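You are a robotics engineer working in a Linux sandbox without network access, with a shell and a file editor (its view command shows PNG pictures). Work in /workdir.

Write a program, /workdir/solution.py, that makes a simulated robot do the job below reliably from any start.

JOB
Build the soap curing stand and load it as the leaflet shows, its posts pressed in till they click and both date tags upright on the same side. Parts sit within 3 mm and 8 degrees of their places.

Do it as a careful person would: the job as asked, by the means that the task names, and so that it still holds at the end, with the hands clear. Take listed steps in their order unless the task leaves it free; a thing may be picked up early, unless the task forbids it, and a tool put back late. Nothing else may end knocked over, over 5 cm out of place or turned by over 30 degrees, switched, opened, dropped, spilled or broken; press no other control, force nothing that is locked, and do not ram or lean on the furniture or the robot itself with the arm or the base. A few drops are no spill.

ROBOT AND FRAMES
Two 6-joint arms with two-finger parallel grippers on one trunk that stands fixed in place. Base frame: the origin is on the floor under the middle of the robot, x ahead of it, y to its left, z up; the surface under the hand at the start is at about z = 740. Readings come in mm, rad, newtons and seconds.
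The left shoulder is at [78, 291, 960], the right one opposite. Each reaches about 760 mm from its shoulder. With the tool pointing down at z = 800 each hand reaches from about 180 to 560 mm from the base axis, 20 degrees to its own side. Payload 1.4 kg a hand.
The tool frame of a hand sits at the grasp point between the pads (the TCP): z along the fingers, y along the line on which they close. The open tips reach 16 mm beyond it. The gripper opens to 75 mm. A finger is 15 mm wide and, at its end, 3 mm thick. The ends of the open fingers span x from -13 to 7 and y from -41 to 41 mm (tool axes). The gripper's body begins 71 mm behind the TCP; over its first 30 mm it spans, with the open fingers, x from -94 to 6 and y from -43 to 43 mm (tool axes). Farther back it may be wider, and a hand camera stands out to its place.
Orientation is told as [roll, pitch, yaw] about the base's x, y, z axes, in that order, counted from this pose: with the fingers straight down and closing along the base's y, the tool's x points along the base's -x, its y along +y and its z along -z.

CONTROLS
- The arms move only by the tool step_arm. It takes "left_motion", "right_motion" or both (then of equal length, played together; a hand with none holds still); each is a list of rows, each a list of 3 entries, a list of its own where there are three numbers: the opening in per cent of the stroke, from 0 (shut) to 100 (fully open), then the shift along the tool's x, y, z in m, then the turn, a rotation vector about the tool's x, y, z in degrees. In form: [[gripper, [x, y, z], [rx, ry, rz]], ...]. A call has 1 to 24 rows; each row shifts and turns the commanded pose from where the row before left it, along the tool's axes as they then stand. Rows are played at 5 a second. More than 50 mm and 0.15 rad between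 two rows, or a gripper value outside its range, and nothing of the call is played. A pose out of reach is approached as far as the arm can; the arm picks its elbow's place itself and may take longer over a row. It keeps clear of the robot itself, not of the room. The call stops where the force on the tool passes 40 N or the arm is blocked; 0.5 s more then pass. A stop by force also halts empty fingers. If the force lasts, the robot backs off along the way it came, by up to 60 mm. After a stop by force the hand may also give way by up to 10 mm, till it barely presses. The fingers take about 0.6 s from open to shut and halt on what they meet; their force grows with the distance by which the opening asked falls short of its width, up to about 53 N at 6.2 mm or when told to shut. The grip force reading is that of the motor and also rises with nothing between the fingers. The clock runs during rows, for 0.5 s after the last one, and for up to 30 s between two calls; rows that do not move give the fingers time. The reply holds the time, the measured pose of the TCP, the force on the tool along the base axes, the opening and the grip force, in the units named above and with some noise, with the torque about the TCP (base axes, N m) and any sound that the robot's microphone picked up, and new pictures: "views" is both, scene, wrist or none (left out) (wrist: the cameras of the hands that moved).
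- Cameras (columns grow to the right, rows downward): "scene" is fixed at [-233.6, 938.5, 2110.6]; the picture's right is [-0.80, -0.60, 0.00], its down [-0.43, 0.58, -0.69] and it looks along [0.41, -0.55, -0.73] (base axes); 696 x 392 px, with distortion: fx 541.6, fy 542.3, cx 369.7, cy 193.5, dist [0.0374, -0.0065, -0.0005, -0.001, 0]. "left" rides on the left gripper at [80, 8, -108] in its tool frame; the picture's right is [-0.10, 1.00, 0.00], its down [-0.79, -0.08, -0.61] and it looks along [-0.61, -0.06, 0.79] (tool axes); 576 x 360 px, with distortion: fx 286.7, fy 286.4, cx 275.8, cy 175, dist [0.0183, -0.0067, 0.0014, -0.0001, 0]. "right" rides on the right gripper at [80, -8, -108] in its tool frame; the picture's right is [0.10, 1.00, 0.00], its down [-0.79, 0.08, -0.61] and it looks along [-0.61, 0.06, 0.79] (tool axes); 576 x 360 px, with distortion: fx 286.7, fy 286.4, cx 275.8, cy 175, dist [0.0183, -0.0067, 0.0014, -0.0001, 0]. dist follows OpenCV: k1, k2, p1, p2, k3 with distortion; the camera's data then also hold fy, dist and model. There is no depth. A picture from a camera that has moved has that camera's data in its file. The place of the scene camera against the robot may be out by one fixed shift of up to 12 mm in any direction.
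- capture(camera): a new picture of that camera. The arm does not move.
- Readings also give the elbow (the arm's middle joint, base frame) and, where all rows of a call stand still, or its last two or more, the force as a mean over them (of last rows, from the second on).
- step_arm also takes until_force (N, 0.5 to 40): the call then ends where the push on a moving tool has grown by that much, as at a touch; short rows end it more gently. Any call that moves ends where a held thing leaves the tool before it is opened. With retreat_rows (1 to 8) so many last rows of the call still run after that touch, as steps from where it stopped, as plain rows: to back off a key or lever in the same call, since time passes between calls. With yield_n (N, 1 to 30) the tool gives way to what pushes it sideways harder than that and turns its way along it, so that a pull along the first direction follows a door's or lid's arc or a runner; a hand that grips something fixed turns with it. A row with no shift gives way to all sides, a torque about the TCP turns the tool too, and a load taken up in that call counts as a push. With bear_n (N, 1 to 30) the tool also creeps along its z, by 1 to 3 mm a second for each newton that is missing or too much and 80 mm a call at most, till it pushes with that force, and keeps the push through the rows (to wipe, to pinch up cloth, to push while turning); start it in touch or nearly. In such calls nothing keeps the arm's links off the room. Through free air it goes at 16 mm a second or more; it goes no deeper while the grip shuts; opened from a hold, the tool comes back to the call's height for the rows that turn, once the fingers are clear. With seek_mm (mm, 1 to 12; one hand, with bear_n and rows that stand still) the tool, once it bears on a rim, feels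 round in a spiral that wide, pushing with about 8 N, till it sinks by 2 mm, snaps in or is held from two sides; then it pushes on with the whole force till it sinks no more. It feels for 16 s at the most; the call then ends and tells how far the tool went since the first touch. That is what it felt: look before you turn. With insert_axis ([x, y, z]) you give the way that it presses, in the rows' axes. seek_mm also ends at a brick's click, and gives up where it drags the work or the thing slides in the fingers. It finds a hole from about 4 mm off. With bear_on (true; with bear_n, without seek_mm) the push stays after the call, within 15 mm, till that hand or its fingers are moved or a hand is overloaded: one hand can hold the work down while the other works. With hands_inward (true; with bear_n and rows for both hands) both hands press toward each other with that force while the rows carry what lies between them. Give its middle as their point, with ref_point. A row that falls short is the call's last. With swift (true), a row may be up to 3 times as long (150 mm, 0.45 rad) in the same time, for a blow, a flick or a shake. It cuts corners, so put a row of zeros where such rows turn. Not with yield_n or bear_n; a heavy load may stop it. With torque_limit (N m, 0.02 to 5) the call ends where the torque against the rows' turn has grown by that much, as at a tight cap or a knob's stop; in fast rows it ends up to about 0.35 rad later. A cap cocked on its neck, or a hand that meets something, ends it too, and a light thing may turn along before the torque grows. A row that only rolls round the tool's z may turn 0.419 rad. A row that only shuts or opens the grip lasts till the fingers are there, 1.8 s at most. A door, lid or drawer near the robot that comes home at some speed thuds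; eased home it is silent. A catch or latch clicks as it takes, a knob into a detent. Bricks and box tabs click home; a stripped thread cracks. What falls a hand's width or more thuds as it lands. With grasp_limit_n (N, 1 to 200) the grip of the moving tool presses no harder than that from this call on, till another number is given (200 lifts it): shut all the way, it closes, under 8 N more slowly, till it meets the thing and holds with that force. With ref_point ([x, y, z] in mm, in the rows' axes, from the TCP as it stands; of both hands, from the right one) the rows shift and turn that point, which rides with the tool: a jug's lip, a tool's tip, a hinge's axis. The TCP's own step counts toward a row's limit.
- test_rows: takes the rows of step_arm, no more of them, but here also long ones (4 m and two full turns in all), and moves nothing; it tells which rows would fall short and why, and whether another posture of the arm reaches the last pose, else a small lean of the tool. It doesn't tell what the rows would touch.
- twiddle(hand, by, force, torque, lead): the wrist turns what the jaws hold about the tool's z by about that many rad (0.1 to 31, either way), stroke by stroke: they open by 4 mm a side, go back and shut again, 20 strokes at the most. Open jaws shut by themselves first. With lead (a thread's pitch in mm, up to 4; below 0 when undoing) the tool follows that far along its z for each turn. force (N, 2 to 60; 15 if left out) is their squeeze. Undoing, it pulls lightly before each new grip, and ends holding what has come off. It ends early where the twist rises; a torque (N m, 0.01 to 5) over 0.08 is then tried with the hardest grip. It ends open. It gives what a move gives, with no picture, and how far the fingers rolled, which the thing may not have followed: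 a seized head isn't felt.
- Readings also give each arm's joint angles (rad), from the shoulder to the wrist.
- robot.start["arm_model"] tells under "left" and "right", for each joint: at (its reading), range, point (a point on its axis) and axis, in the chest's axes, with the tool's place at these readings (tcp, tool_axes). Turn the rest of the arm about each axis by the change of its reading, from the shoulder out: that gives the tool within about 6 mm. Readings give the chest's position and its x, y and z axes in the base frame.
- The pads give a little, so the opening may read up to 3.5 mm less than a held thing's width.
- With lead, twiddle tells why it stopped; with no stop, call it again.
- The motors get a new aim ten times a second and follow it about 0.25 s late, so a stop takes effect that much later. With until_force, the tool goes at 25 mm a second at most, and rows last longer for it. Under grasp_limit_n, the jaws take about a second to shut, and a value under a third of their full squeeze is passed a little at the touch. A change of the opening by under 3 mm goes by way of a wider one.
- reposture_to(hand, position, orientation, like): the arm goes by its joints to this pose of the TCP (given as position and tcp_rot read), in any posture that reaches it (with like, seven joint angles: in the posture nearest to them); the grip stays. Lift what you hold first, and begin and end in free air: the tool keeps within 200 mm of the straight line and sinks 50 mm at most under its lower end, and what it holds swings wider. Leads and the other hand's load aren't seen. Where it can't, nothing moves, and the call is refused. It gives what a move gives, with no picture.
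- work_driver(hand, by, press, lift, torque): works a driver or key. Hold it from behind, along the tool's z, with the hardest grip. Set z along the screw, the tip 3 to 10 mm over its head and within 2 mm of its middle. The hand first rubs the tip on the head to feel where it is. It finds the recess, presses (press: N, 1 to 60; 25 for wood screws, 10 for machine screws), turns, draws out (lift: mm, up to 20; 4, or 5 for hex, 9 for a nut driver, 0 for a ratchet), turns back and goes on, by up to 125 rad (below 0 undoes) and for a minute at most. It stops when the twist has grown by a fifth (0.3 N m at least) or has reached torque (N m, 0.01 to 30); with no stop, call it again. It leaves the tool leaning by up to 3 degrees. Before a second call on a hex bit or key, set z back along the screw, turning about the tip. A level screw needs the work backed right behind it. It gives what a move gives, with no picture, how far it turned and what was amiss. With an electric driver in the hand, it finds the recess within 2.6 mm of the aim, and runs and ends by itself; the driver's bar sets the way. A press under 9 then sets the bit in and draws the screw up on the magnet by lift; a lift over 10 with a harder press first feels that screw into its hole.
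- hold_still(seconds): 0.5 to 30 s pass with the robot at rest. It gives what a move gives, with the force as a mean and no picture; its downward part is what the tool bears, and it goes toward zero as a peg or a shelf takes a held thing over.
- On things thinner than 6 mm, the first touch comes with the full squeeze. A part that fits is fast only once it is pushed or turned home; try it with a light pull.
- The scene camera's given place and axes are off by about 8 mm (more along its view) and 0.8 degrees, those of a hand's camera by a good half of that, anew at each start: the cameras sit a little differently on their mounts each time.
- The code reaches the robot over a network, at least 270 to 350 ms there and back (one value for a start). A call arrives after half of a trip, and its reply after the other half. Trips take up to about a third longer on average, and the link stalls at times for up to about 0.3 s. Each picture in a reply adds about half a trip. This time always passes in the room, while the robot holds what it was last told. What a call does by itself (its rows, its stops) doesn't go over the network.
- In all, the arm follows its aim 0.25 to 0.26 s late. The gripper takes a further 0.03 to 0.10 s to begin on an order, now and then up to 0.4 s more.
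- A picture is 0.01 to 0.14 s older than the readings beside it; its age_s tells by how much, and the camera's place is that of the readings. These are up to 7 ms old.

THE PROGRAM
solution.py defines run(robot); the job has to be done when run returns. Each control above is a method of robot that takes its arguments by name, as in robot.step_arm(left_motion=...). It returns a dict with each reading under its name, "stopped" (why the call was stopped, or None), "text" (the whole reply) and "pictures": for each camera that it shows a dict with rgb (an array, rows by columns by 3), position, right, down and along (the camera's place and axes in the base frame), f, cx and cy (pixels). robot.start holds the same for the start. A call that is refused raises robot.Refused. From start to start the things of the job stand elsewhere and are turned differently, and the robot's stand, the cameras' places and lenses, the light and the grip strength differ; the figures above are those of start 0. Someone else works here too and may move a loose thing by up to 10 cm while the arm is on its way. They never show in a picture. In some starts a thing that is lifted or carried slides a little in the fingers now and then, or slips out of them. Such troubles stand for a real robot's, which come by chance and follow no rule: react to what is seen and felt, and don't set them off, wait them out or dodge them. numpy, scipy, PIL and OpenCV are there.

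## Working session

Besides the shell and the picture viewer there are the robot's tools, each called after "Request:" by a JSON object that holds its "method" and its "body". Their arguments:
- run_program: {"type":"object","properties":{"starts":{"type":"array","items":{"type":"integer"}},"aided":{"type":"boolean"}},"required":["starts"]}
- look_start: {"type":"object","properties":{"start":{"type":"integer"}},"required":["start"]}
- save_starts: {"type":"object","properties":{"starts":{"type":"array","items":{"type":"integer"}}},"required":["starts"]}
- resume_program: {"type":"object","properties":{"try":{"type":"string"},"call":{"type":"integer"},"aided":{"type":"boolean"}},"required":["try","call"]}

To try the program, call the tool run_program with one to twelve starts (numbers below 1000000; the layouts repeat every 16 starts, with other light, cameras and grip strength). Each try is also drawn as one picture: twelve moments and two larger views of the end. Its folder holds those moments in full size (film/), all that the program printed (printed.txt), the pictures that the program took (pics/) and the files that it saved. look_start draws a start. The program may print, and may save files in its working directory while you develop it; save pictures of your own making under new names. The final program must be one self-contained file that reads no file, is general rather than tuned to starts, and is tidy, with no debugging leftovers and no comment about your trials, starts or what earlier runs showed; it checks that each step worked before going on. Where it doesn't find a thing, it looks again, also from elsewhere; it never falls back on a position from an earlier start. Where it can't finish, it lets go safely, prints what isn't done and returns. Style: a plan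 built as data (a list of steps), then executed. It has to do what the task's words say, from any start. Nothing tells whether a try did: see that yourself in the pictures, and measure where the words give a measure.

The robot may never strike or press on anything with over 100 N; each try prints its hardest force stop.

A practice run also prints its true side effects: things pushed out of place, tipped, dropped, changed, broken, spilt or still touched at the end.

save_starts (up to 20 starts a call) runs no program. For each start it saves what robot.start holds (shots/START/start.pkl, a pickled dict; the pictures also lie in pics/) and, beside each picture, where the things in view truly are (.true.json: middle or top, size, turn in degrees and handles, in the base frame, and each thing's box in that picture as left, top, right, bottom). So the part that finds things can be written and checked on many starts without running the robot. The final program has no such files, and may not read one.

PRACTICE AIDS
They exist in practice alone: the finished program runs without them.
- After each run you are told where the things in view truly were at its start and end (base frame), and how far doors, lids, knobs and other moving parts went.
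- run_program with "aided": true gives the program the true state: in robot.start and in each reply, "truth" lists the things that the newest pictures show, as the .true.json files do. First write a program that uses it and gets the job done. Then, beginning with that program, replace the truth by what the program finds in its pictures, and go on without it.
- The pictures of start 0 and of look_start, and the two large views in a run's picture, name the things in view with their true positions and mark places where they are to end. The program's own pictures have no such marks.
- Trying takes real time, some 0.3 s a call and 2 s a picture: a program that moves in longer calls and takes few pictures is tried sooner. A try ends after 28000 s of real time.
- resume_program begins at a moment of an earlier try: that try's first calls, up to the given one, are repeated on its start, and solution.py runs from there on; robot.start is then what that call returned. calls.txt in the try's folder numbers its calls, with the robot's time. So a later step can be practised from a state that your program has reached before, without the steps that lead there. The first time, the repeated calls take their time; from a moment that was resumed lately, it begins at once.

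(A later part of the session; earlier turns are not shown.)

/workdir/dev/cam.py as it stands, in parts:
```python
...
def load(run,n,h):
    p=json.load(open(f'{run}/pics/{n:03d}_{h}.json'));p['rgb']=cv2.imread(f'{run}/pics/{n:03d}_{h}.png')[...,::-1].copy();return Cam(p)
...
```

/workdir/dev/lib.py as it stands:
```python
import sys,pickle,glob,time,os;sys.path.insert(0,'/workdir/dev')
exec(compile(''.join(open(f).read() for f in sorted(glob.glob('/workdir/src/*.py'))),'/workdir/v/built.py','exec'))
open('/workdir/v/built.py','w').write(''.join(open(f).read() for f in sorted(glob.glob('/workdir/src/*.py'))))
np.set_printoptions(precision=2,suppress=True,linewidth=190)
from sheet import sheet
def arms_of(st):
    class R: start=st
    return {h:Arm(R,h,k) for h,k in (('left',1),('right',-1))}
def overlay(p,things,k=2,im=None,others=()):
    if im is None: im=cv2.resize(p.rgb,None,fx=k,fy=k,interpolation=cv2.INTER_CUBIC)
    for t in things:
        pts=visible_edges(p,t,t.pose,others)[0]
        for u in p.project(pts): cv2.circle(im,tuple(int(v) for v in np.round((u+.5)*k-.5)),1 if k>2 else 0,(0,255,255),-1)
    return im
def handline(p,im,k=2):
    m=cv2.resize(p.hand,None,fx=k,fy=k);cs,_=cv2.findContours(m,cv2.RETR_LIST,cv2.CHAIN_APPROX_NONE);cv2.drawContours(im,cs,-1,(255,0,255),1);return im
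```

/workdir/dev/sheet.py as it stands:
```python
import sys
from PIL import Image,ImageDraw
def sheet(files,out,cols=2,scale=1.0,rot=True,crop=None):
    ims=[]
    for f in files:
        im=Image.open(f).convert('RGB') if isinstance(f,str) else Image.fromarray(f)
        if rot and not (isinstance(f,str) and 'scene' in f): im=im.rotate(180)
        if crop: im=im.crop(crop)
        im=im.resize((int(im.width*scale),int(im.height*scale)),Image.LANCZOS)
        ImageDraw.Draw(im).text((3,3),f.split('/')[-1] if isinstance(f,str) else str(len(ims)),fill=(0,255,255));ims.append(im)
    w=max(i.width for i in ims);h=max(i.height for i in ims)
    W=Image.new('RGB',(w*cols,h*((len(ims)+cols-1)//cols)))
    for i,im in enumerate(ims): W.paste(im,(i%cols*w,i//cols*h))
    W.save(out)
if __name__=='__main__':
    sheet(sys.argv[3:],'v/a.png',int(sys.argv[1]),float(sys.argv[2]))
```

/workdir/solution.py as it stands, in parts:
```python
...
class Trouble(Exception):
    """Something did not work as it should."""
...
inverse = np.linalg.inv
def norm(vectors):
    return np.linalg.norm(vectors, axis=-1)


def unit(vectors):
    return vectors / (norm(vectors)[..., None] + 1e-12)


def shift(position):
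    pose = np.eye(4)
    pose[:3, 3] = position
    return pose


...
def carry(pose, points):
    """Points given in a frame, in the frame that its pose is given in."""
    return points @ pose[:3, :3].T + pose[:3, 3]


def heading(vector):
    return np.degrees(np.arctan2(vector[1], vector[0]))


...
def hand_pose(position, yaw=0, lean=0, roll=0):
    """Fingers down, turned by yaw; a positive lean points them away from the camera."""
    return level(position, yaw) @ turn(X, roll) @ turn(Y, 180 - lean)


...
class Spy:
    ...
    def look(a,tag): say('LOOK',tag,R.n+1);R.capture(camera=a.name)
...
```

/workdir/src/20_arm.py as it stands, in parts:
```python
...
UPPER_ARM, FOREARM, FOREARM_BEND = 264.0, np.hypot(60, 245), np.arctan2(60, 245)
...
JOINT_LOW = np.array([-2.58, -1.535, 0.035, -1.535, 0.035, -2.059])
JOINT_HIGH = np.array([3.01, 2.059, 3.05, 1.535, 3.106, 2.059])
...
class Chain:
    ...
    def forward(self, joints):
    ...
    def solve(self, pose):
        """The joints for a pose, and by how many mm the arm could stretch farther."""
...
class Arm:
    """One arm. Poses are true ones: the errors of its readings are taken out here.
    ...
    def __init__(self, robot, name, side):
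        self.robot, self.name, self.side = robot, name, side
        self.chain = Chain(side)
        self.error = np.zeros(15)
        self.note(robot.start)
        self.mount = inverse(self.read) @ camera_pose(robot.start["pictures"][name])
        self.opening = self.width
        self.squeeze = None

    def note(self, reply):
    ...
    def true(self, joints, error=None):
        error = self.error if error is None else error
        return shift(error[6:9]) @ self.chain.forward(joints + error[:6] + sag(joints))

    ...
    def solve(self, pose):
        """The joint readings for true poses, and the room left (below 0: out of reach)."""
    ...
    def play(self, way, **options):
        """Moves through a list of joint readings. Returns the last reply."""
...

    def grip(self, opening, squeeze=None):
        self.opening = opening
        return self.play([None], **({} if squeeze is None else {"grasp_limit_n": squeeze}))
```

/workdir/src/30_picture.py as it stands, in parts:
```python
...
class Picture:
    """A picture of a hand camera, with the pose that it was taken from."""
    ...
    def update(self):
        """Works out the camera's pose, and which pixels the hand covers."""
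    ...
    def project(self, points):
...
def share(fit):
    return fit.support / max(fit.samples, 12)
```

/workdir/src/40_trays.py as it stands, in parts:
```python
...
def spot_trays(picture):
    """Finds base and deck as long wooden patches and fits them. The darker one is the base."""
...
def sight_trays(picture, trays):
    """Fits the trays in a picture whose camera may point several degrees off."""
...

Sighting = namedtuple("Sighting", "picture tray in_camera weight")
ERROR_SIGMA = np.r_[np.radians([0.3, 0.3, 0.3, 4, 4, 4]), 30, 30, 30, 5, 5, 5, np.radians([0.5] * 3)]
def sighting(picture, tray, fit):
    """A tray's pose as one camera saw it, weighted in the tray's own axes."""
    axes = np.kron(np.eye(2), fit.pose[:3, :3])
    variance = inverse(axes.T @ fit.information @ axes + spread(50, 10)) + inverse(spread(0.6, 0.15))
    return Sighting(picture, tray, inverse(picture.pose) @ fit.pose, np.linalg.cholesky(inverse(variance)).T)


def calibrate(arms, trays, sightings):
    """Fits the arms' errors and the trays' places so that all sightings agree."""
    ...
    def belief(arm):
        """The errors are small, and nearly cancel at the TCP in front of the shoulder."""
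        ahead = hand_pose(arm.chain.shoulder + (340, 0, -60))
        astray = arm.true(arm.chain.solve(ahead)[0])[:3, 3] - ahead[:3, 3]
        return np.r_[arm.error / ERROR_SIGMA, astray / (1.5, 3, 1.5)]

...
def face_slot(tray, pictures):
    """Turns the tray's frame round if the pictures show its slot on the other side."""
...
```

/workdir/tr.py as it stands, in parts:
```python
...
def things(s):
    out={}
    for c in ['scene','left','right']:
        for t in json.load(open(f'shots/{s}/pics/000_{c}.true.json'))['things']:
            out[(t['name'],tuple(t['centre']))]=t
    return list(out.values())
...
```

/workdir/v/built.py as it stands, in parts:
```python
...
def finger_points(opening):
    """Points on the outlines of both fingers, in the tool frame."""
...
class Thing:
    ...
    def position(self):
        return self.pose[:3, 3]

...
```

View /workdir/v/a.png

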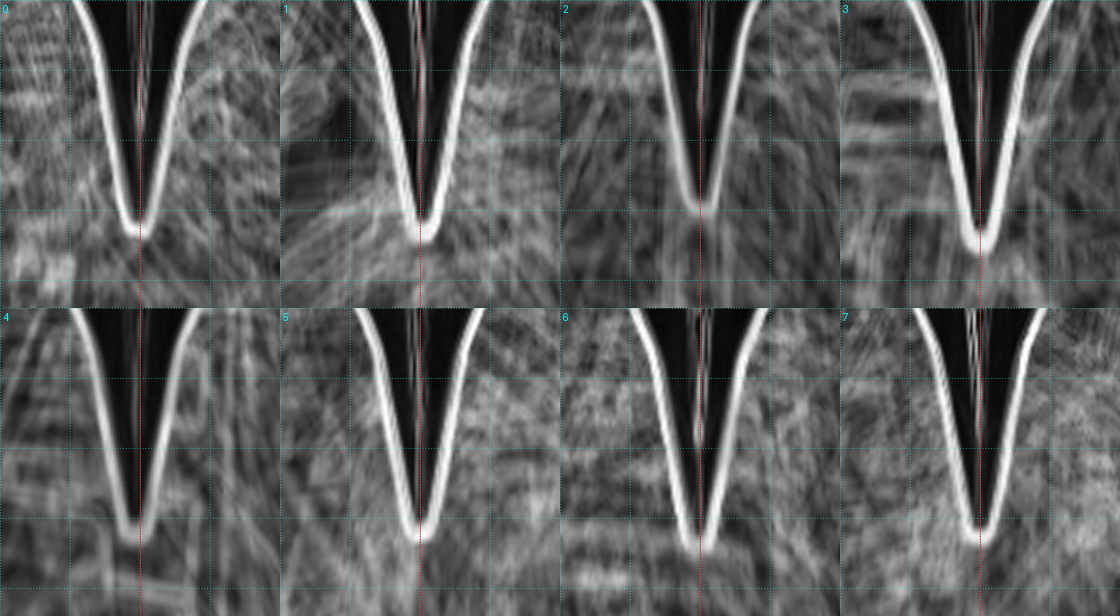

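```bash
cd /workdir; df -h . | tail -1; du -sh runs; python - <<'E'
s=open('src/40_trays.py').read()
s=s.replace('''Sighting = namedtuple(''','''FINGERTIP = np.array([7.5, 0.0, 12.7])


def find_fingertip(pictures):
    """The pixel of the shut fingers' tip: their outline is the edge that all pictures share."""
    edges = 0
    for picture in pictures:
        logs = np.log(picture.rgb.astype(np.float32) + 10)
        edges += np.minimum(np.hypot(norm(cv2.Sobel(logs, -1, 1, 0)), norm(cv2.Sobel(logs, -1, 0, 1))), 3)
    flank = [(0, side * (2.2 + 0.152 * back), -back) for back in range(2, 23) for side in (-1, 1)]
    outline = FINGERTIP + np.array(flank + [(0, y, 0) for y in np.linspace(-1, 1, 9)])
    pixels = picture.project(carry(picture.tool, np.vstack([outline, outline * (1, 0, 1) - 3 * Z, FINGERTIP])))
    offset = np.zeros(2)
    for step, count, calm in ((1.0, 24, 1), (0.1, 15, 0)):
        tries = offset + step * np.array(list(itertools.product(range(-count, count + 1), repeat=2)))
        at = (pixels[None, :-1] + tries[:, None]).astype(np.float32)
        on, within = np.split(cv2.remap(edges, at[..., 0], at[..., 1], cv2.INTER_CUBIC), 2, axis=1)
        offset = tries[(on.sum(1) - calm * within.sum(1)).argmax()]
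    return (pixels[-1] + offset - picture.centre) / picture.focal


Sighting = namedtuple(''')
s=s.replace('"""The pixel of the shut fingers\' tip: their outline is the edge that all pictures share."""','"""Where the camera sees the shut fingers\' tip: their outline is in all its pictures."""')
s=s.replace('''        return np.r_[arm.error / ERROR_SIGMA, astray / (1.5, 3, 1.5)]''','''        tip = carry(inverse(arm.eye), FINGERTIP)
        tip_astray = [] if arm.fingertip is None else (tip[:2] / tip[2] - arm.fingertip) / (0.002, 0.004)
        return np.r_[arm.error / ERROR_SIGMA, astray / (1.5, 3, 1.5), tip_astray]''')
open('src/40_trays.py','w').write(s)
s=open('src/20_arm.py').read()
s=s.replace('''        self.opening = self.width
        self.squeeze = None
''','''        self.fingertip = None
        self.opening = self.width
        self.load, self.hold = None, None
''')
s=s.replace('''    def grip(self''','''    def look(self):
        return Picture(self.robot.capture(camera=self.name)["pictures"][self.name], self)

    def grip(self''')
open('src/20_arm.py','w').write(s)
E
cat > src/50_room.py <<'E'
# ------------------------------------------------------------------------- keeping clear

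def hand_balls(opening):
    """The hand as balls (x, y, z, radius) in the tool frame."""
    body = [(x, y, z, 13) for x in np.linspace(-83, -4, 5) for y in (-33, -11, 11, 33) for z in (-76, -96)]
    motor = [(-44, 0, -122, 42), (-44, 0, -160, 42)]
    camera = [(87, 0, -117, 22)] + [(x, 0, -112, 10) for x in (18, 36, 54)]
    fingers = finger_points(opening)
    return np.vstack([np.c_[fingers, np.zeros(len(fingers))], body, motor, camera])


def surface_points(thing, spacing=14):
    """Points over the boxes of a thing, in its own frame."""
    points = []
    for centre, half in thing.shape.boxes:
        grid = np.array(list(itertools.product(*(np.linspace(-1, 1, 2 + int(2 * h / spacing)) for h in half))))
        points.append(centre + half * grid[abs(grid).max(1) == 1])
    return np.vstack(points)


class Obstacles:
    """Boxes to keep clear of, above the table."""

    def __init__(self, things, fixtures=()):
        boxes = [(thing.pose @ shift(centre), half) for thing in things for centre, half in thing.shape.boxes]
        poses, halves = zip(*(boxes + list(fixtures)))
        self.poses, self.halves = np.array(poses), np.array(halves, float)
        self.extent = (abs(self.poses[:, :3, :3]) @ self.halves[..., None])[..., 0]

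    def gaps(self, points, radii=0.0, far=40.0):
        """How far each ball stays from the nearest box, up to far."""
        gaps = np.full(points.shape[:-1], far)
        radii = np.broadcast_to(radii, gaps.shape)
        for pose, half, extent in zip(self.poses, self.halves, self.extent):
            near = (abs(points - pose[:3, 3]) - extent).max(-1) < far + radii
            if near.any():
                beyond = abs((points[near] - pose[:3, 3]) @ pose[:3, :3]) - half
                gap = norm(np.maximum(beyond, 0)) + np.minimum(beyond.max(1), 0) - radii[near]
                gaps[near] = np.minimum(gaps[near], gap)
        return gaps

    def clearance(self, arm, joints, balls):
        """The smallest gap of the hand and forearm for each row of joint readings."""
        tools = arm.true(joints)
        points = balls[:, :3] @ np.swapaxes(tools[:, :3, :3], 1, 2) + tools[:, None, :3, 3]
        links = arm.chain.links(joints + arm.error[:6]) + arm.error[6:9]
        forearm = links[:, 1:2] + (links[:, :1] - links[:, 1:2]) * np.array([[0], [0.25], [0.5]])
        radii = np.r_[balls[:, 3], 45, 45, 45]
        return self.gaps(np.concatenate([points, forearm], 1), radii).min(1)


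def raised(arm, joints, height, pull):
    """Joints that take the tool up to a height and nearer to the shoulder, as far as they can."""
    pose = arm.chain.forward(joints)
    inward = unit((arm.chain.shoulder - pose[:3, 3]) * (1, 1, 0))
    joints = arm.chain.solve(shift(max(0, height - pose[2, 3]) * Z + pull * inward) @ pose)[0]
    joints = joints + max(0, FOREARM_BEND + 0.45 - joints[2]) * np.array([0, -0.5, 1, -0.5, 0, 0])
    return np.clip(joints, JOINT_LOW + 0.07, JOINT_HIGH - 0.07)


def eased(arm, corners, pace):
    """Joint readings along the corners, in rows that start and end gently, and the way gone."""
    fine = np.vstack([np.linspace(a, b, 30) for a, b in zip(corners, corners[1:])])
    poses = arm.chain.forward(fine)
    turned = np.linalg.norm(np.diff(poses[:, :3, :3], axis=0), axis=(1, 2)) * 215
    gone = np.r_[0, np.cumsum(np.maximum(norm(np.diff(poses[:, :3, 3], axis=0)), turned))]
    marks = [0.0]
    while marks[-1] < gone[-1] or len(marks) == 1:
        marks.append(min(gone[-1], marks[-1] + min(pace, 12 + marks[-1], 6 + 0.5 * (gone[-1] - marks[-1]))))
    return np.stack([np.interp(marks, gone, column) for column in fine.T], 1), np.array(marks)


def route(arm, goal, obstacles, margin=22):
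    """The lowest way to the goal joints that keeps the hand and its load clear of things."""
    balls = hand_balls(max(arm.width, arm.opening))
    if arm.load:
        points = carry(arm.hold, surface_points(arm.load))
        balls = np.vstack([balls, np.c_[points, np.zeros(len(points))]])
    best = None
    for height, pull in ((0, 0), (880, 0), (920, 0), (960, 0), (960, 70), (1010, 0), (1010, 70), (1070, 100)):
        vias = [raised(arm, end, height, pull) for end in (arm.joints, goal)] if height else []
        way, gone = eased(arm, [arm.joints] + vias + [goal], 32 if arm.load else 40)
        gaps = obstacles.clearance(arm, np.vstack([way, (way[1:] + way[:-1]) / 2]), balls)
        gone = np.r_[gone, (gone[1:] + gone[:-1]) / 2]
        wanted = np.minimum(gaps[0] + 0.15 * gone, gaps[len(way) - 1] + 0.15 * (gone.max() - gone)) - 2
        lack = (np.minimum(wanted, margin) - gaps).max()
        if best is None or lack < best[0]:
            best = lack, way[1:], gaps.min() - min(gaps[0], gaps[len(way) - 1], 4)
        if lack <= 0:
            break
    if best[2] < -3:
        raise Trouble("no free way")
    return best[1]


E
cat > dev/spy.py <<'E'


import pickle, time, os, traceback
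np.set_printoptions(precision=1, suppress=True, linewidth=200)
cv2.setNumThreads(1)
LOG = open("log.txt", "w") if os.path.basename(os.path.dirname(os.getcwd())) == "runs" else None


def say(*a):
    print(*a, file=LOG, flush=True)


def packed(r):
    r = dict(r); r["pictures"] = {h: {**p, "rgb": cv2.imencode(".png", np.asarray(p["rgb"], np.uint8))[1]} for h, p in r.get("pictures", {}).items()}
    return r


class Spy:
    def __init__(s, robot):
        s.r = robot; s.start = robot.start; s.Refused = robot.Refused; s.n = 0; s.t0 = time.time(); s.truth = None
        s.f = open("log.pkl", "wb"); pickle.dump(packed(s.start), s.f)

    def __getattr__(s, name):
        def call(**k):
            r = getattr(s.r, name)(**k); s.n += 1; pickle.dump((name, k, packed(r)), s.f); s.f.flush()
            if r.get("truth"): s.truth = r["truth"]
            if name != "capture":
                h = "left" if "left_motion" in k else "right"
                say("   #%d t%.0f/%.0f/%.0f %s n%d" % (s.n, r["time_s"], time.time() - s.t0, time.process_time(), h[0], len(k.get(h + "_motion", []))),
                    " ".join("%s=%s" % (a[:5], b) for a, b in k.items() if "motion" not in a),
                    np.array(r[h + "_position"]), "F", np.array(r[h + "_contact_force"]), "w", r[h + "_gripper_width"], r[h + "_finger_force"], (r["stopped"] or "")[:110], r.get("heard") or "")
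            else: say("   #%d picture %s" % (s.n, k["camera"]))
            return r
        return call
E
cat >> dev/lib.py <<'E'
def unpack(r):
    r['pictures']={h:{**p,'rgb':cv2.imdecode(p['rgb'],1)} for h,p in r['pictures'].items()};return r
def readlog(d):
    f=open(d+'/log.pkl','rb');st=unpack(pickle.load(f));L=[]
    while True:
        try: n,k,r=pickle.load(f)
        except Exception: return st,L
        L.append((n,k,unpack(r)))
E
cat > dev/e5.py <<'E'

VIEWS=((-200,120,990,-10,0,0),(-120,230,930,-75,10,0),(-190,40,920,-15,35,10),(-110,-60,950,65,0,0),(-150,150,925,-20,-15,-12),(-230,100,940,-40,25,-15),
       (-200,400,1000,0,0,0),(-60,250,1000,45,0,0),(-60,430,980,-45,5,0),(-170,200,1000,70,0,0))
def run(robot):
    R=Spy(robot);A=[Arm(R,'right',-1),Arm(R,'left',1)]
    O=Obstacles([],[(shift((500,0,740)),(800,1200,6)),(shift((0,0,450)),(155,600,455))])
    def go(a,M): a.play(route(a,a.solve(M)[0],O))
    def park(a): a.opening=0;go(a,hand_pose((230,a.side*470,1020),a.side*30))
    try:
        park(A[1]);a=A[0];a.opening=0;go(a,hand_pose((300,-150,1010)));p=a.look();trays=spot_trays(p);say([(x.position,heading(x.pose[:3,0])) for x in trays])
        S=[sighting(p,x,f) for x,f in zip(trays,sight_trays(p,trays))];calibrate(A,trays,S);P=[p]
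        for a in A:
            for x,y,z,yaw,lean,roll in VIEWS:
                at=np.array([trays[0].position[0]+x,trays[0].position[1]+a.side*y,z]);home=np.array([330,a.side*200,940])
                for k in np.linspace(0,1,11):
                    M=hand_pose(at+(home-at)*k,a.side*yaw,lean,a.side*roll)
                    if a.solve(M)[1]>3: break
                else: say('skip');continue
                go(a,M);p=a.look();P.append(p);F=sight_trays(p,trays);say(k,[(round(share(f),2),f.samples) for f in F])
                S+=[sighting(p,x,f) for x,f in zip(trays,F) if share(f)>.6 and f.support>90];calibrate(A,trays,S)
            a.fingertip=find_fingertip([p for p in P if p.arm is a]);m=calibrate(A,trays,S);park(a)
        for p in P: p.update()
        say(m,[face_slot(x,P) for x in trays],[(x.position,heading(x.pose[:3,0])) for x in trays])
        pickle.dump(([a.error for a in A],[x.pose for x in trays]),open('cal.pkl','wb'))
        print('max misfit',m.max().round(1),[(x.position[:2],round(heading(x.pose[:3,0]),1)) for x in trays])
    except Exception: say(traceback.format_exc());print(traceback.format_exc()[-300:])
E
cat src/*.py dev/spy.py dev/e5.py > solution.py; (while true; do free -m | awk '/Mem/{print $3}'; sleep 10; done > /tmp/mem.txt 2>&1 &)
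```

```text
/dev/vda        252G  1.9G   80G   3% /
385M	runs
```

Request:
{"method": "run_program", "body": {"starts": [2,3,5,6,8,9,12,13,14,15], "aided": true}}

```text
start 2: the program ran to its end; ended at 98 s after 45 calls; force stops 0; side effects: none; picture: runs/007_start2/film.png
truly, at the start (base frame, mm): curing stand base middle [536.0, -222.0, 761.0], turned -90.0 degrees; upper deck middle [396.0, -222.0, 775.0], turned -90.0 degrees; fresh charcoal soap middle [481.0, -523.0, 771.0], turned 3.0 degrees; fresh clay soap middle [641.0, 50.0, 751.0], turned 160.0 degrees; fresh charcoal soap middle [683.0, -514.0, 765.0], turned -9.0 degrees; fresh clay soap middle [320.0, -74.0, 771.0], turned -176.0 degrees; fresh charcoal soap middle [497.0, 140.0, 771.0], turned -147.0 degrees; fresh clay soap middle [628.0, -638.0, 751.0], turned -116.0 degrees; fresh rose soap middle [623.0, 177.0, 751.0], turned -70.0 degrees; fresh honey soap middle [324.0, -671.0, 769.0], turned 16.0 degrees; fresh rose soap middle [435.0, 14.0, 771.0], turned 149.0 degrees; fresh honey soap middle [477.0, -691.0, 765.0], turned -67.0 degrees; fresh rose soap middle [556.0, 278.0, 765.0], turned 120.0 degrees; fresh honey soap middle [483.0, -449.0, 771.0], turned 61.0 degrees; blue date tag middle [348.0, -572.0, 766.0], turned -90.0 degrees; orange date tag middle [348.0, -482.0, 766.0], turned -90.0 degrees
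truly, at the end (base frame, mm): curing stand base middle [536.0, -222.0, 761.0], turned -90.0 degrees; upper deck middle [396.0, -222.0, 775.0], turned -90.0 degrees; fresh charcoal soap middle [481.0, -523.0, 771.0], turned 3.0 degrees; fresh clay soap middle [641.0, 50.0, 751.0], turned 160.0 degrees; fresh charcoal soap middle [683.0, -514.0, 765.0], turned -9.0 degrees; fresh charcoal soap middle [497.0, 140.0, 771.0], turned -147.0 degrees; fresh clay soap middle [628.0, -638.0, 751.0], turned -116.0 degrees; fresh rose soap middle [623.0, 177.0, 751.0], turned -70.0 degrees; fresh honey soap middle [324.0, -671.0, 769.0], turned 16.0 degrees; fresh rose soap middle [435.0, 14.0, 771.0], turned 149.0 degrees; fresh honey soap middle [477.0, -691.0, 765.0], turned -67.0 degrees; fresh honey soap middle [483.0, -449.0, 771.0], turned 61.0 degrees; blue date tag middle [348.0, -572.0, 766.0], turned -90.0 degrees; orange date tag middle [348.0, -482.0, 766.0], turned -90.0 degrees; corner post middle [348.0, 163.0, 802.0], turned -90.0 degrees; corner post middle [348.0, 111.0, 802.0], turned -90.0 degrees
max misfit 4.6 [(array([ 535.1, -223. ]), np.float64(-0.2)), (array([ 394.5, -222.4]), np.float64(-0.2))]

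start 3: the program ran to its end; ended at 94 s after 43 calls; force stops 0; side effects: none; picture: runs/007_start3/film.png
truly, at the start (base frame, mm): curing stand base middle [552.0, -77.0, 761.0], turned 89.0 degrees; upper deck middle [420.0, -119.0, 775.0], turned -92.0 degrees; fresh charcoal soap middle [377.0, -385.0, 771.0], turned -3.0 degrees; fresh clay soap middle [552.0, 233.0, 771.0], turned 72.0 degrees; fresh charcoal soap middle [568.0, -501.0, 771.0], turned 104.0 degrees; fresh clay soap middle [436.0, 225.0, 771.0], turned -90.0 degrees; fresh charcoal soap middle [411.0, 379.0, 769.0], turned 40.0 degrees; fresh clay soap middle [296.0, -281.0, 765.0], turned -178.0 degrees; fresh rose soap middle [432.0, 161.0, 771.0], turned 22.0 degrees; fresh honey soap middle [397.0, -475.0, 771.0], turned 80.0 degrees; fresh rose soap middle [463.0, 292.0, 771.0], turned -33.0 degrees; fresh honey soap middle [463.0, -403.0, 771.0], turned 28.0 degrees; fresh rose soap middle [575.0, 434.0, 765.0], turned -141.0 degrees; fresh honey soap middle [616.0, -321.0, 769.0], turned -69.0 degrees; blue date tag middle [348.0, -422.0, 766.0], turned -90.0 degrees; orange date tag middle [348.0, -332.0, 766.0], turned -90.0 degrees
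truly, at the end (base frame, mm): curing stand base middle [552.0, -77.0, 761.0], turned 89.0 degrees; upper deck middle [420.0, -119.0, 775.0], turned -92.0 degrees; fresh charcoal soap middle [377.0, -385.0, 771.0], turned -3.0 degrees; fresh clay soap middle [552.0, 233.0, 771.0], turned 72.0 degrees; fresh charcoal soap middle [568.0, -501.0, 771.0], turned 104.0 degrees; fresh clay soap middle [436.0, 225.0, 771.0], turned -90.0 degrees; fresh charcoal soap middle [411.0, 379.0, 769.0], turned 40.0 degrees; fresh clay soap middle [296.0, -281.0, 765.0], turned -178.0 degrees; fresh rose soap middle [432.0, 161.0, 771.0], turned 22.0 degrees; fresh honey soap middle [397.0, -475.0, 771.0], turned 80.0 degrees; fresh rose soap middle [463.0, 292.0, 771.0], turned -33.0 degrees; fresh honey soap middle [463.0, -403.0, 771.0], turned 28.0 degrees; fresh rose soap middle [575.0, 434.0, 765.0], turned -141.0 degrees; fresh honey soap middle [616.0, -321.0, 769.0], turned -69.0 degrees; blue date tag middle [348.0, -422.0, 766.0], turned -90.0 degrees; orange date tag middle [348.0, -332.0, 766.0], turned -90.0 degrees
max misfit 4.7 [(array([550.6, -77.4]), np.float64(178.7)), (array([ 418. , -119.2]), np.float64(-2.2))]

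start 5: the program ran to its end; ended at 92 s after 41 calls; force stops 0; side effects: none; picture: runs/007_start5/film.png
truly, at the start (base frame, mm): curing stand base middle [536.0, -122.0, 761.0], turned -90.0 degrees; upper deck middle [396.0, -122.0, 775.0], turned -90.0 degrees; fresh charcoal soap middle [418.0, -448.0, 771.0], turned 70.0 degrees; fresh clay soap middle [535.0, 167.0, 771.0], turned 97.0 degrees; fresh charcoal soap middle [436.0, -357.0, 771.0], turned -90.0 degrees; fresh clay soap middle [474.0, 300.0, 771.0], turned 85.0 degrees; fresh charcoal soap middle [415.0, 174.0, 771.0], turned -73.0 degrees; fresh clay soap middle [463.0, -532.0, 771.0], turned -64.0 degrees; fresh rose soap middle [493.0, 233.0, 771.0], turned 72.0 degrees; fresh honey soap middle [300.0, -526.0, 765.0], turned 174.0 degrees; fresh rose soap middle [434.0, 394.0, 765.0], turned 86.0 degrees; fresh honey soap middle [563.0, -441.0, 771.0], turned 97.0 degrees; fresh rose soap middle [630.0, 329.0, 751.0], turned 5.0 degrees; fresh honey soap middle [553.0, -524.0, 771.0], turned 62.0 degrees; blue date tag middle [348.0, -472.0, 766.0], turned -90.0 degrees; orange date tag middle [348.0, -382.0, 766.0], turned -90.0 degrees
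truly, at the end (base frame, mm): curing stand base middle [536.0, -122.0, 761.0], turned -90.0 degrees; upper deck middle [396.0, -122.0, 775.0], turned -90.0 degrees; fresh charcoal soap middle [418.0, -448.0, 771.0], turned 70.0 degrees; fresh clay soap middle [535.0, 167.0, 771.0], turned 97.0 degrees; fresh charcoal soap middle [436.0, -357.0, 771.0], turned -90.0 degrees; fresh clay soap middle [474.0, 300.0, 771.0], turned 85.0 degrees; fresh charcoal soap middle [415.0, 174.0, 771.0], turned -73.0 degrees; fresh clay soap middle [463.0, -532.0, 771.0], turned -64.0 degrees; fresh rose soap middle [493.0, 233.0, 771.0], turned 72.0 degrees; fresh honey soap middle [300.0, -526.0, 765.0], turned 174.0 degrees; fresh rose soap middle [434.0, 394.0, 765.0], turned 86.0 degrees; fresh honey soap middle [563.0, -441.0, 771.0], turned 97.0 degrees; fresh rose soap middle [630.0, 329.0, 751.0], turned 5.0 degrees; fresh honey soap middle [553.0, -524.0, 771.0], turned 62.0 degrees; blue date tag middle [348.0, -472.0, 766.0], turned -90.0 degrees; orange date tag middle [348.0, -382.0, 766.0], turned -90.0 degrees
max misfit 3.4 [(array([ 535.3, -122.1]), np.float64(0.2)), (array([ 395. , -122.8]), np.float64(0.2))]

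start 6: the program ran to its end; ended at 99 s after 45 calls; force stops 0; side effects: none; picture: runs/007_start6/film.png
truly, at the start (base frame, mm): curing stand base middle [486.0, -172.0, 761.0], turned -90.0 degrees; upper deck middle [346.0, -172.0, 775.0], turned -90.0 degrees; fresh charcoal soap middle [594.0, -469.0, 765.0], turned 80.0 degrees; fresh clay soap middle [445.0, 171.0, 771.0], turned 121.0 degrees; fresh charcoal soap middle [332.0, -446.0, 771.0], turned 175.0 degrees; fresh clay soap middle [247.0, 66.0, 765.0], turned 180.0 degrees; fresh charcoal soap middle [420.0, 245.0, 771.0], turned -76.0 degrees; fresh clay soap middle [378.0, -379.0, 771.0], turned -80.0 degrees; fresh rose soap middle [585.0, 99.0, 751.0], turned 107.0 degrees; fresh honey soap middle [566.0, -546.0, 769.0], turned 127.0 degrees; fresh rose soap middle [641.0, 149.0, 765.0], turned 165.0 degrees; fresh honey soap middle [500.0, -628.0, 769.0], turned -148.0 degrees; fresh rose soap middle [358.0, 52.0, 771.0], turned 81.0 degrees; fresh honey soap middle [403.0, -457.0, 771.0], turned -97.0 degrees; blue date tag middle [298.0, -522.0, 766.0], turned -90.0 degrees; orange date tag middle [298.0, -432.0, 766.0], turned -90.0 degrees
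truly, at the end (base frame, mm): curing stand base middle [486.0, -172.0, 761.0], turned -90.0 degrees; upper deck middle [346.0, -172.0, 775.0], turned -90.0 degrees; fresh charcoal soap middle [594.0, -469.0, 765.0], turned 80.0 degrees; fresh clay soap middle [445.0, 171.0, 771.0], turned 121.0 degrees; fresh charcoal soap middle [332.0, -446.0, 771.0], turned 175.0 degrees; fresh clay soap middle [247.0, 66.0, 765.0], turned 180.0 degrees; fresh charcoal soap middle [420.0, 245.0, 771.0], turned -76.0 degrees; fresh clay soap middle [378.0, -379.0, 771.0], turned -80.0 degrees; fresh rose soap middle [585.0, 99.0, 751.0], turned 107.0 degrees; fresh honey soap middle [566.0, -546.0, 769.0], turned 127.0 degrees; fresh rose soap middle [641.0, 149.0, 765.0], turned 165.0 degrees; fresh honey soap middle [500.0, -628.0, 769.0], turned -148.0 degrees; fresh rose soap middle [358.0, 52.0, 771.0], turned 81.0 degrees; fresh honey soap middle [403.0, -457.0, 771.0], turned -97.0 degrees; blue date tag middle [298.0, -522.0, 766.0], turned -90.0 degrees; orange date tag middle [298.0, -432.0, 766.0], turned -90.0 degrees
max misfit 4.8 [(array([ 484.2, -173.2]), np.float64(-0.2)), (array([ 343.9, -172.6]), np.float64(-0.2))]

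start 8: the program ran to its end; ended at 91 s after 43 calls; force stops 0; side effects: none; picture: runs/007_start8/film.png
truly, at the start (base frame, mm): curing stand base middle [586.0, -122.0, 761.0], turned -90.0 degrees; upper deck middle [446.0, -122.0, 775.0], turned -90.0 degrees; fresh charcoal soap middle [603.0, -382.0, 771.0], turned 102.0 degrees; fresh clay soap middle [613.0, 188.0, 771.0], turned -47.0 degrees; fresh charcoal soap middle [484.0, -586.0, 751.0], turned -76.0 degrees; fresh clay soap middle [496.0, 415.0, 765.0], turned 110.0 degrees; fresh charcoal soap middle [611.0, 114.0, 771.0], turned 81.0 degrees; fresh clay soap middle [486.0, -481.0, 771.0], turned -90.0 degrees; fresh rose soap middle [703.0, 198.0, 765.0], turned -179.0 degrees; fresh honey soap middle [496.0, -429.0, 771.0], turned -66.0 degrees; fresh rose soap middle [485.0, 242.0, 771.0], turned 106.0 degrees; fresh honey soap middle [623.0, -532.0, 771.0], turned 9.0 degrees; fresh rose soap middle [581.0, 264.0, 771.0], turned -118.0 degrees; fresh honey soap middle [376.0, -563.0, 770.0], turned 126.0 degrees; blue date tag middle [398.0, -472.0, 766.0], turned -90.0 degrees; orange date tag middle [398.0, -382.0, 766.0], turned -90.0 degrees
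truly, at the end (base frame, mm): curing stand base middle [586.0, -122.0, 761.0], turned -90.0 degrees; upper deck middle [446.0, -122.0, 775.0], turned -90.0 degrees; fresh charcoal soap middle [603.0, -382.0, 771.0], turned 102.0 degrees; fresh clay soap middle [613.0, 188.0, 771.0], turned -47.0 degrees; fresh charcoal soap middle [484.0, -586.0, 751.0], turned -76.0 degrees; fresh clay soap middle [496.0, 415.0, 765.0], turned 110.0 degrees; fresh charcoal soap middle [611.0, 114.0, 771.0], turned 81.0 degrees; fresh clay soap middle [486.0, -481.0, 771.0], turned -90.0 degrees; fresh rose soap middle [703.0, 198.0, 765.0], turned -179.0 degrees; fresh honey soap middle [496.0, -429.0, 771.0], turned -66.0 degrees; fresh rose soap middle [485.0, 242.0, 771.0], turned 106.0 degrees; fresh honey soap middle [623.0, -532.0, 771.0], turned 9.0 degrees; fresh rose soap middle [581.0, 264.0, 771.0], turned -118.0 degrees; fresh honey soap middle [376.0, -563.0, 770.0], turned 126.0 degrees; blue date tag middle [398.0, -472.0, 766.0], turned -90.0 degrees; orange date tag middle [398.0, -382.0, 766.0], turned -90.0 degrees
max misfit 4.4 [(array([ 585.5, -121.2]), np.float64(0.2)), (array([ 445.2, -121.9]), np.float64(0.2))]

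start 9: the program ran to its end; ended at 92 s after 43 calls; force stops 0; side effects: none; picture: runs/007_start9/film.png
truly, at the start (base frame, mm): curing stand base middle [586.0, -72.0, 761.0], turned -90.0 degrees; upper deck middle [436.0, -94.0, 775.0], turned 95.0 degrees; fresh charcoal soap middle [503.0, -311.0, 771.0], turned -87.0 degrees; fresh clay soap middle [530.0, 352.0, 771.0], turned 7.0 degrees; fresh charcoal soap middle [400.0, -538.0, 751.0], turned -80.0 degrees; fresh clay soap middle [592.0, 152.0, 771.0], turned 86.0 degrees; fresh charcoal soap middle [668.0, 338.0, 769.0], turned -58.0 degrees; fresh clay soap middle [687.0, -484.0, 751.0], turned 9.0 degrees; fresh rose soap middle [434.0, 450.0, 765.0], turned -72.0 degrees; fresh honey soap middle [527.0, -370.0, 771.0], turned -120.0 degrees; fresh rose soap middle [603.0, 241.0, 771.0], turned -17.0 degrees; fresh honey soap middle [497.0, -511.0, 770.0], turned 28.0 degrees; fresh rose soap middle [482.0, 200.0, 771.0], turned 132.0 degrees; fresh honey soap middle [662.0, -370.0, 769.0], turned 107.0 degrees; blue date tag middle [398.0, -422.0, 766.0], turned -90.0 degrees; orange date tag middle [398.0, -332.0, 766.0], turned -90.0 degrees
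truly, at the end (base frame, mm): curing stand base middle [586.0, -72.0, 761.0], turned -90.0 degrees; upper deck middle [436.0, -94.0, 775.0], turned 95.0 degrees; fresh charcoal soap middle [503.0, -311.0, 771.0], turned -87.0 degrees; fresh clay soap middle [530.0, 352.0, 771.0], turned 7.0 degrees; fresh charcoal soap middle [400.0, -538.0, 751.0], turned -80.0 degrees; fresh clay soap middle [592.0, 152.0, 771.0], turned 86.0 degrees; fresh charcoal soap middle [668.0, 338.0, 769.0], turned -58.0 degrees; fresh clay soap middle [687.0, -484.0, 751.0], turned 9.0 degrees; fresh rose soap middle [434.0, 450.0, 765.0], turned -72.0 degrees; fresh honey soap middle [527.0, -370.0, 771.0], turned -120.0 degrees; fresh rose soap middle [603.0, 241.0, 771.0], turned -17.0 degrees; fresh honey soap middle [497.0, -511.0, 770.0], turned 28.0 degrees; fresh rose soap middle [482.0, 200.0, 771.0], turned 132.0 degrees; fresh honey soap middle [662.0, -370.0, 769.0], turned 107.0 degrees; blue date tag middle [398.0, -422.0, 766.0], turned -90.0 degrees; orange date tag middle [398.0, -332.0, 766.0], turned -90.0 degrees
max misfit 7.5 [(array([583.7, -71.6]), np.float64(0.0)), (array([433.6, -94. ]), np.float64(-174.8))]

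start 12: the program ran to its end; ended at 98 s after 45 calls; force stops 0; side effects: none; picture: runs/007_start12/film.png
truly, at the start (base frame, mm): curing stand base middle [586.0, -172.0, 761.0], turned -90.0 degrees; upper deck middle [446.0, -172.0, 775.0], turned -90.0 degrees; fresh charcoal soap middle [477.0, -449.0, 771.0], turned 88.0 degrees; fresh clay soap middle [612.0, 54.0, 771.0], turned -82.0 degrees; fresh charcoal soap middle [595.0, -507.0, 771.0], turned -126.0 degrees; fresh clay soap middle [422.0, 333.0, 765.0], turned -26.0 degrees; fresh charcoal soap middle [498.0, 308.0, 765.0], turned 154.0 degrees; fresh clay soap middle [665.0, -439.0, 765.0], turned 174.0 degrees; fresh rose soap middle [457.0, 123.0, 771.0], turned -40.0 degrees; fresh honey soap middle [383.0, -622.0, 765.0], turned -105.0 degrees; fresh rose soap middle [544.0, 85.0, 771.0], turned -12.0 degrees; fresh honey soap middle [624.0, -639.0, 751.0], turned 100.0 degrees; fresh rose soap middle [568.0, 332.0, 765.0], turned -151.0 degrees; fresh honey soap middle [591.0, -407.0, 771.0], turned -90.0 degrees; blue date tag middle [398.0, -522.0, 766.0], turned -90.0 degrees; orange date tag middle [398.0, -432.0, 766.0], turned -90.0 degrees
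truly, at the end (base frame, mm): curing stand base middle [586.0, -172.0, 761.0], turned -90.0 degrees; upper deck middle [446.0, -172.0, 775.0], turned -90.0 degrees; fresh charcoal soap middle [477.0, -449.0, 771.0], turned 88.0 degrees; fresh clay soap middle [612.0, 54.0, 771.0], turned -82.0 degrees; fresh charcoal soap middle [595.0, -507.0, 771.0], turned -126.0 degrees; fresh clay soap middle [422.0, 333.0, 765.0], turned -26.0 degrees; fresh charcoal soap middle [498.0, 308.0, 765.0], turned 154.0 degrees; fresh clay soap middle [665.0, -439.0, 765.0], turned 174.0 degrees; fresh rose soap middle [457.0, 123.0, 771.0], turned -40.0 degrees; fresh honey soap middle [383.0, -622.0, 765.0], turned -105.0 degrees; fresh rose soap middle [544.0, 85.0, 771.0], turned -12.0 degrees; fresh honey soap middle [624.0, -639.0, 751.0], turned 100.0 degrees; fresh honey soap middle [591.0, -407.0, 771.0], turned -90.0 degrees; blue date tag middle [398.0, -522.0, 766.0], turned -90.0 degrees; orange date tag middle [398.0, -432.0, 766.0], turned -90.0 degrees; corner post middle [398.0, 213.0, 802.0], turned -90.0 degrees
max misfit 5.3 [(array([ 584.2, -171.7]), np.float64(-0.1)), (array([ 443.9, -171.7]), np.float64(-0.2))]

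start 13: the program ran to its end; ended at 94 s after 43 calls; force stops 0; side effects: none; picture: runs/007_start13/film.png
truly, at the start (base frame, mm): curing stand base middle [486.0, -72.0, 761.0], turned -90.0 degrees; upper deck middle [346.0, -72.0, 775.0], turned -90.0 degrees; fresh charcoal soap middle [434.0, -355.0, 771.0], turned -104.0 degrees; fresh clay soap middle [453.0, 167.0, 771.0], turned -119.0 degrees; fresh charcoal soap middle [284.0, -517.0, 769.0], turned -49.0 degrees; fresh clay soap middle [603.0, 297.0, 765.0], turned -123.0 degrees; fresh charcoal soap middle [545.0, 389.0, 751.0], turned -100.0 degrees; fresh clay soap middle [407.0, -458.0, 771.0], turned 60.0 degrees; fresh rose soap middle [395.0, 430.0, 765.0], turned 173.0 degrees; fresh honey soap middle [495.0, -451.0, 771.0], turned 173.0 degrees; fresh rose soap middle [552.0, 197.0, 770.0], turned 124.0 degrees; fresh honey soap middle [565.0, -484.0, 769.0], turned -79.0 degrees; fresh rose soap middle [461.0, 365.0, 770.0], turned 20.0 degrees; fresh honey soap middle [671.0, -340.0, 765.0], turned 174.0 degrees; blue date tag middle [298.0, -422.0, 766.0], turned -90.0 degrees; orange date tag middle [298.0, -332.0, 766.0], turned -90.0 degrees
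truly, at the end (base frame, mm): curing stand base middle [486.0, -72.0, 761.0], turned -90.0 degrees; upper deck middle [346.0, -72.0, 775.0], turned -90.0 degrees; fresh charcoal soap middle [434.0, -355.0, 771.0], turned -104.0 degrees; fresh clay soap middle [453.0, 167.0, 771.0], turned -119.0 degrees; fresh charcoal soap middle [284.0, -517.0, 769.0], turned -49.0 degrees; fresh clay soap middle [603.0, 297.0, 765.0], turned -123.0 degrees; fresh charcoal soap middle [545.0, 389.0, 751.0], turned -100.0 degrees; fresh clay soap middle [407.0, -458.0, 771.0], turned 60.0 degrees; fresh rose soap middle [395.0, 430.0, 765.0], turned 173.0 degrees; fresh honey soap middle [495.0, -451.0, 771.0], turned 173.0 degrees; fresh rose soap middle [552.0, 197.0, 770.0], turned 124.0 degrees; fresh honey soap middle [565.0, -484.0, 769.0], turned -79.0 degrees; fresh rose soap middle [461.0, 365.0, 770.0], turned 20.0 degrees; fresh honey soap middle [671.0, -340.0, 765.0], turned 174.0 degrees; blue date tag middle [298.0, -422.0, 766.0], turned -90.0 degrees; orange date tag middle [298.0, -332.0, 766.0], turned -90.0 degrees
max misfit 5.0 [(array([483.1, -72.4]), np.float64(0.1)), (array([342.9, -72.7]), np.float64(0.1))]

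start 14: the program ran to its end; ended at 94 s after 45 calls; force stops 0; side effects: none; picture: runs/007_start14/film.png
truly, at the start (base frame, mm): curing stand base middle [486.0, -22.0, 761.0], turned -90.0 degrees; upper deck middle [346.0, -22.0, 775.0], turned -90.0 degrees; fresh charcoal soap middle [461.0, -470.0, 769.0], turned -163.0 degrees; fresh clay soap middle [555.0, 347.0, 770.0], turned 129.0 degrees; fresh charcoal soap middle [612.0, -451.0, 765.0], turned -14.0 degrees; fresh clay soap middle [386.0, 275.0, 771.0], turned -90.0 degrees; fresh charcoal soap middle [390.0, 413.0, 771.0], turned 22.0 degrees; fresh clay soap middle [405.0, -343.0, 771.0], turned -81.0 degrees; fresh rose soap middle [452.0, 430.0, 769.0], turned 162.0 degrees; fresh honey soap middle [367.0, -491.0, 751.0], turned -107.0 degrees; fresh rose soap middle [530.0, 255.0, 771.0], turned 177.0 degrees; fresh honey soap middle [665.0, -306.0, 765.0], turned 70.0 degrees; fresh rose soap middle [427.0, 343.0, 771.0], turned -85.0 degrees; fresh honey soap middle [503.0, -361.0, 771.0], turned 155.0 degrees; blue date tag middle [298.0, -372.0, 766.0], turned -90.0 degrees; orange date tag middle [298.0, -282.0, 766.0], turned -90.0 degrees
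truly, at the end (base frame, mm): curing stand base middle [486.0, -22.0, 761.0], turned -90.0 degrees; upper deck middle [346.0, -22.0, 775.0], turned -90.0 degrees; fresh charcoal soap middle [461.0, -470.0, 769.0], turned -163.0 degrees; fresh clay soap middle [555.0, 347.0, 770.0], turned 129.0 degrees; fresh charcoal soap middle [612.0, -451.0, 765.0], turned -14.0 degrees; fresh clay soap middle [386.0, 275.0, 771.0], turned -90.0 degrees; fresh charcoal soap middle [390.0, 413.0, 771.0], turned 22.0 degrees; fresh clay soap middle [405.0, -343.0, 771.0], turned -81.0 degrees; fresh rose soap middle [452.0, 430.0, 769.0], turned 162.0 degrees; fresh honey soap middle [367.0, -491.0, 751.0], turned -107.0 degrees; fresh rose soap middle [530.0, 255.0, 771.0], turned 177.0 degrees; fresh honey soap middle [665.0, -306.0, 765.0], turned 70.0 degrees; fresh rose soap middle [427.0, 343.0, 771.0], turned -85.0 degrees; fresh honey soap middle [503.0, -361.0, 771.0], turned 155.0 degrees; blue date tag middle [298.0, -372.0, 766.0], turned -90.0 degrees; orange date tag middle [298.0, -282.0, 766.0], turned -90.0 degrees
max misfit 5.8 [(array([483. , -22.7]), np.float64(0.1)), (array([342.9, -22.9]), np.float64(0.1))]

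start 15: the program ran to its end; ended at 101 s after 45 calls; force stops 0; side effects: none; picture: runs/007_start15/film.png
truly, at the start (base frame, mm): curing stand base middle [536.0, -222.0, 761.0], turned -90.0 degrees; upper deck middle [397.0, -243.0, 775.0], turned 82.0 degrees; fresh charcoal soap middle [702.0, -618.0, 765.0], turned -173.0 degrees; fresh clay soap middle [425.0, 62.0, 771.0], turned 94.0 degrees; fresh charcoal soap middle [438.0, -507.0, 771.0], turned 44.0 degrees; fresh clay soap middle [591.0, 204.0, 771.0], turned 179.0 degrees; fresh charcoal soap middle [559.0, 41.0, 771.0], turned 3.0 degrees; fresh clay soap middle [336.0, -671.0, 765.0], turned -86.0 degrees; fresh rose soap middle [640.0, 67.0, 765.0], turned 68.0 degrees; fresh honey soap middle [517.0, -501.0, 771.0], turned -28.0 degrees; fresh rose soap middle [466.0, 242.0, 751.0], turned -78.0 degrees; fresh honey soap middle [481.0, -593.0, 771.0], turned -150.0 degrees; fresh rose soap middle [436.0, 13.0, 771.0], turned -90.0 degrees; fresh honey soap middle [398.0, -594.0, 771.0], turned -136.0 degrees; blue date tag middle [348.0, -572.0, 766.0], turned -90.0 degrees; orange date tag middle [348.0, -482.0, 766.0], turned -90.0 degrees
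truly, at the end (base frame, mm): curing stand base middle [536.0, -222.0, 761.0], turned -90.0 degrees; upper deck middle [397.0, -243.0, 775.0], turned 82.0 degrees; fresh charcoal soap middle [702.0, -618.0, 765.0], turned -173.0 degrees; fresh clay soap middle [425.0, 62.0, 771.0], turned 94.0 degrees; fresh charcoal soap middle [438.0, -507.0, 771.0], turned 44.0 degrees; fresh clay soap middle [591.0, 204.0, 771.0], turned 179.0 degrees; fresh charcoal soap middle [559.0, 41.0, 771.0], turned 3.0 degrees; fresh clay soap middle [336.0, -671.0, 765.0], turned -86.0 degrees; fresh rose soap middle [640.0, 67.0, 765.0], turned 68.0 degrees; fresh honey soap middle [517.0, -501.0, 771.0], turned -28.0 degrees; fresh rose soap middle [466.0, 242.0, 751.0], turned -78.0 degrees; fresh honey soap middle [481.0, -593.0, 771.0], turned -150.0 degrees; fresh rose soap middle [436.0, 13.0, 771.0], turned -90.0 degrees; fresh honey soap middle [398.0, -594.0, 771.0], turned -136.0 degrees; blue date tag middle [348.0, -572.0, 766.0], turned -90.0 degrees; orange date tag middle [348.0, -482.0, 766.0], turned -90.0 degrees
max misfit 4.1 [(array([ 534.7, -222.8]), np.float64(-0.0)), (array([ 395.2, -243.6]), np.float64(171.9))]
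```

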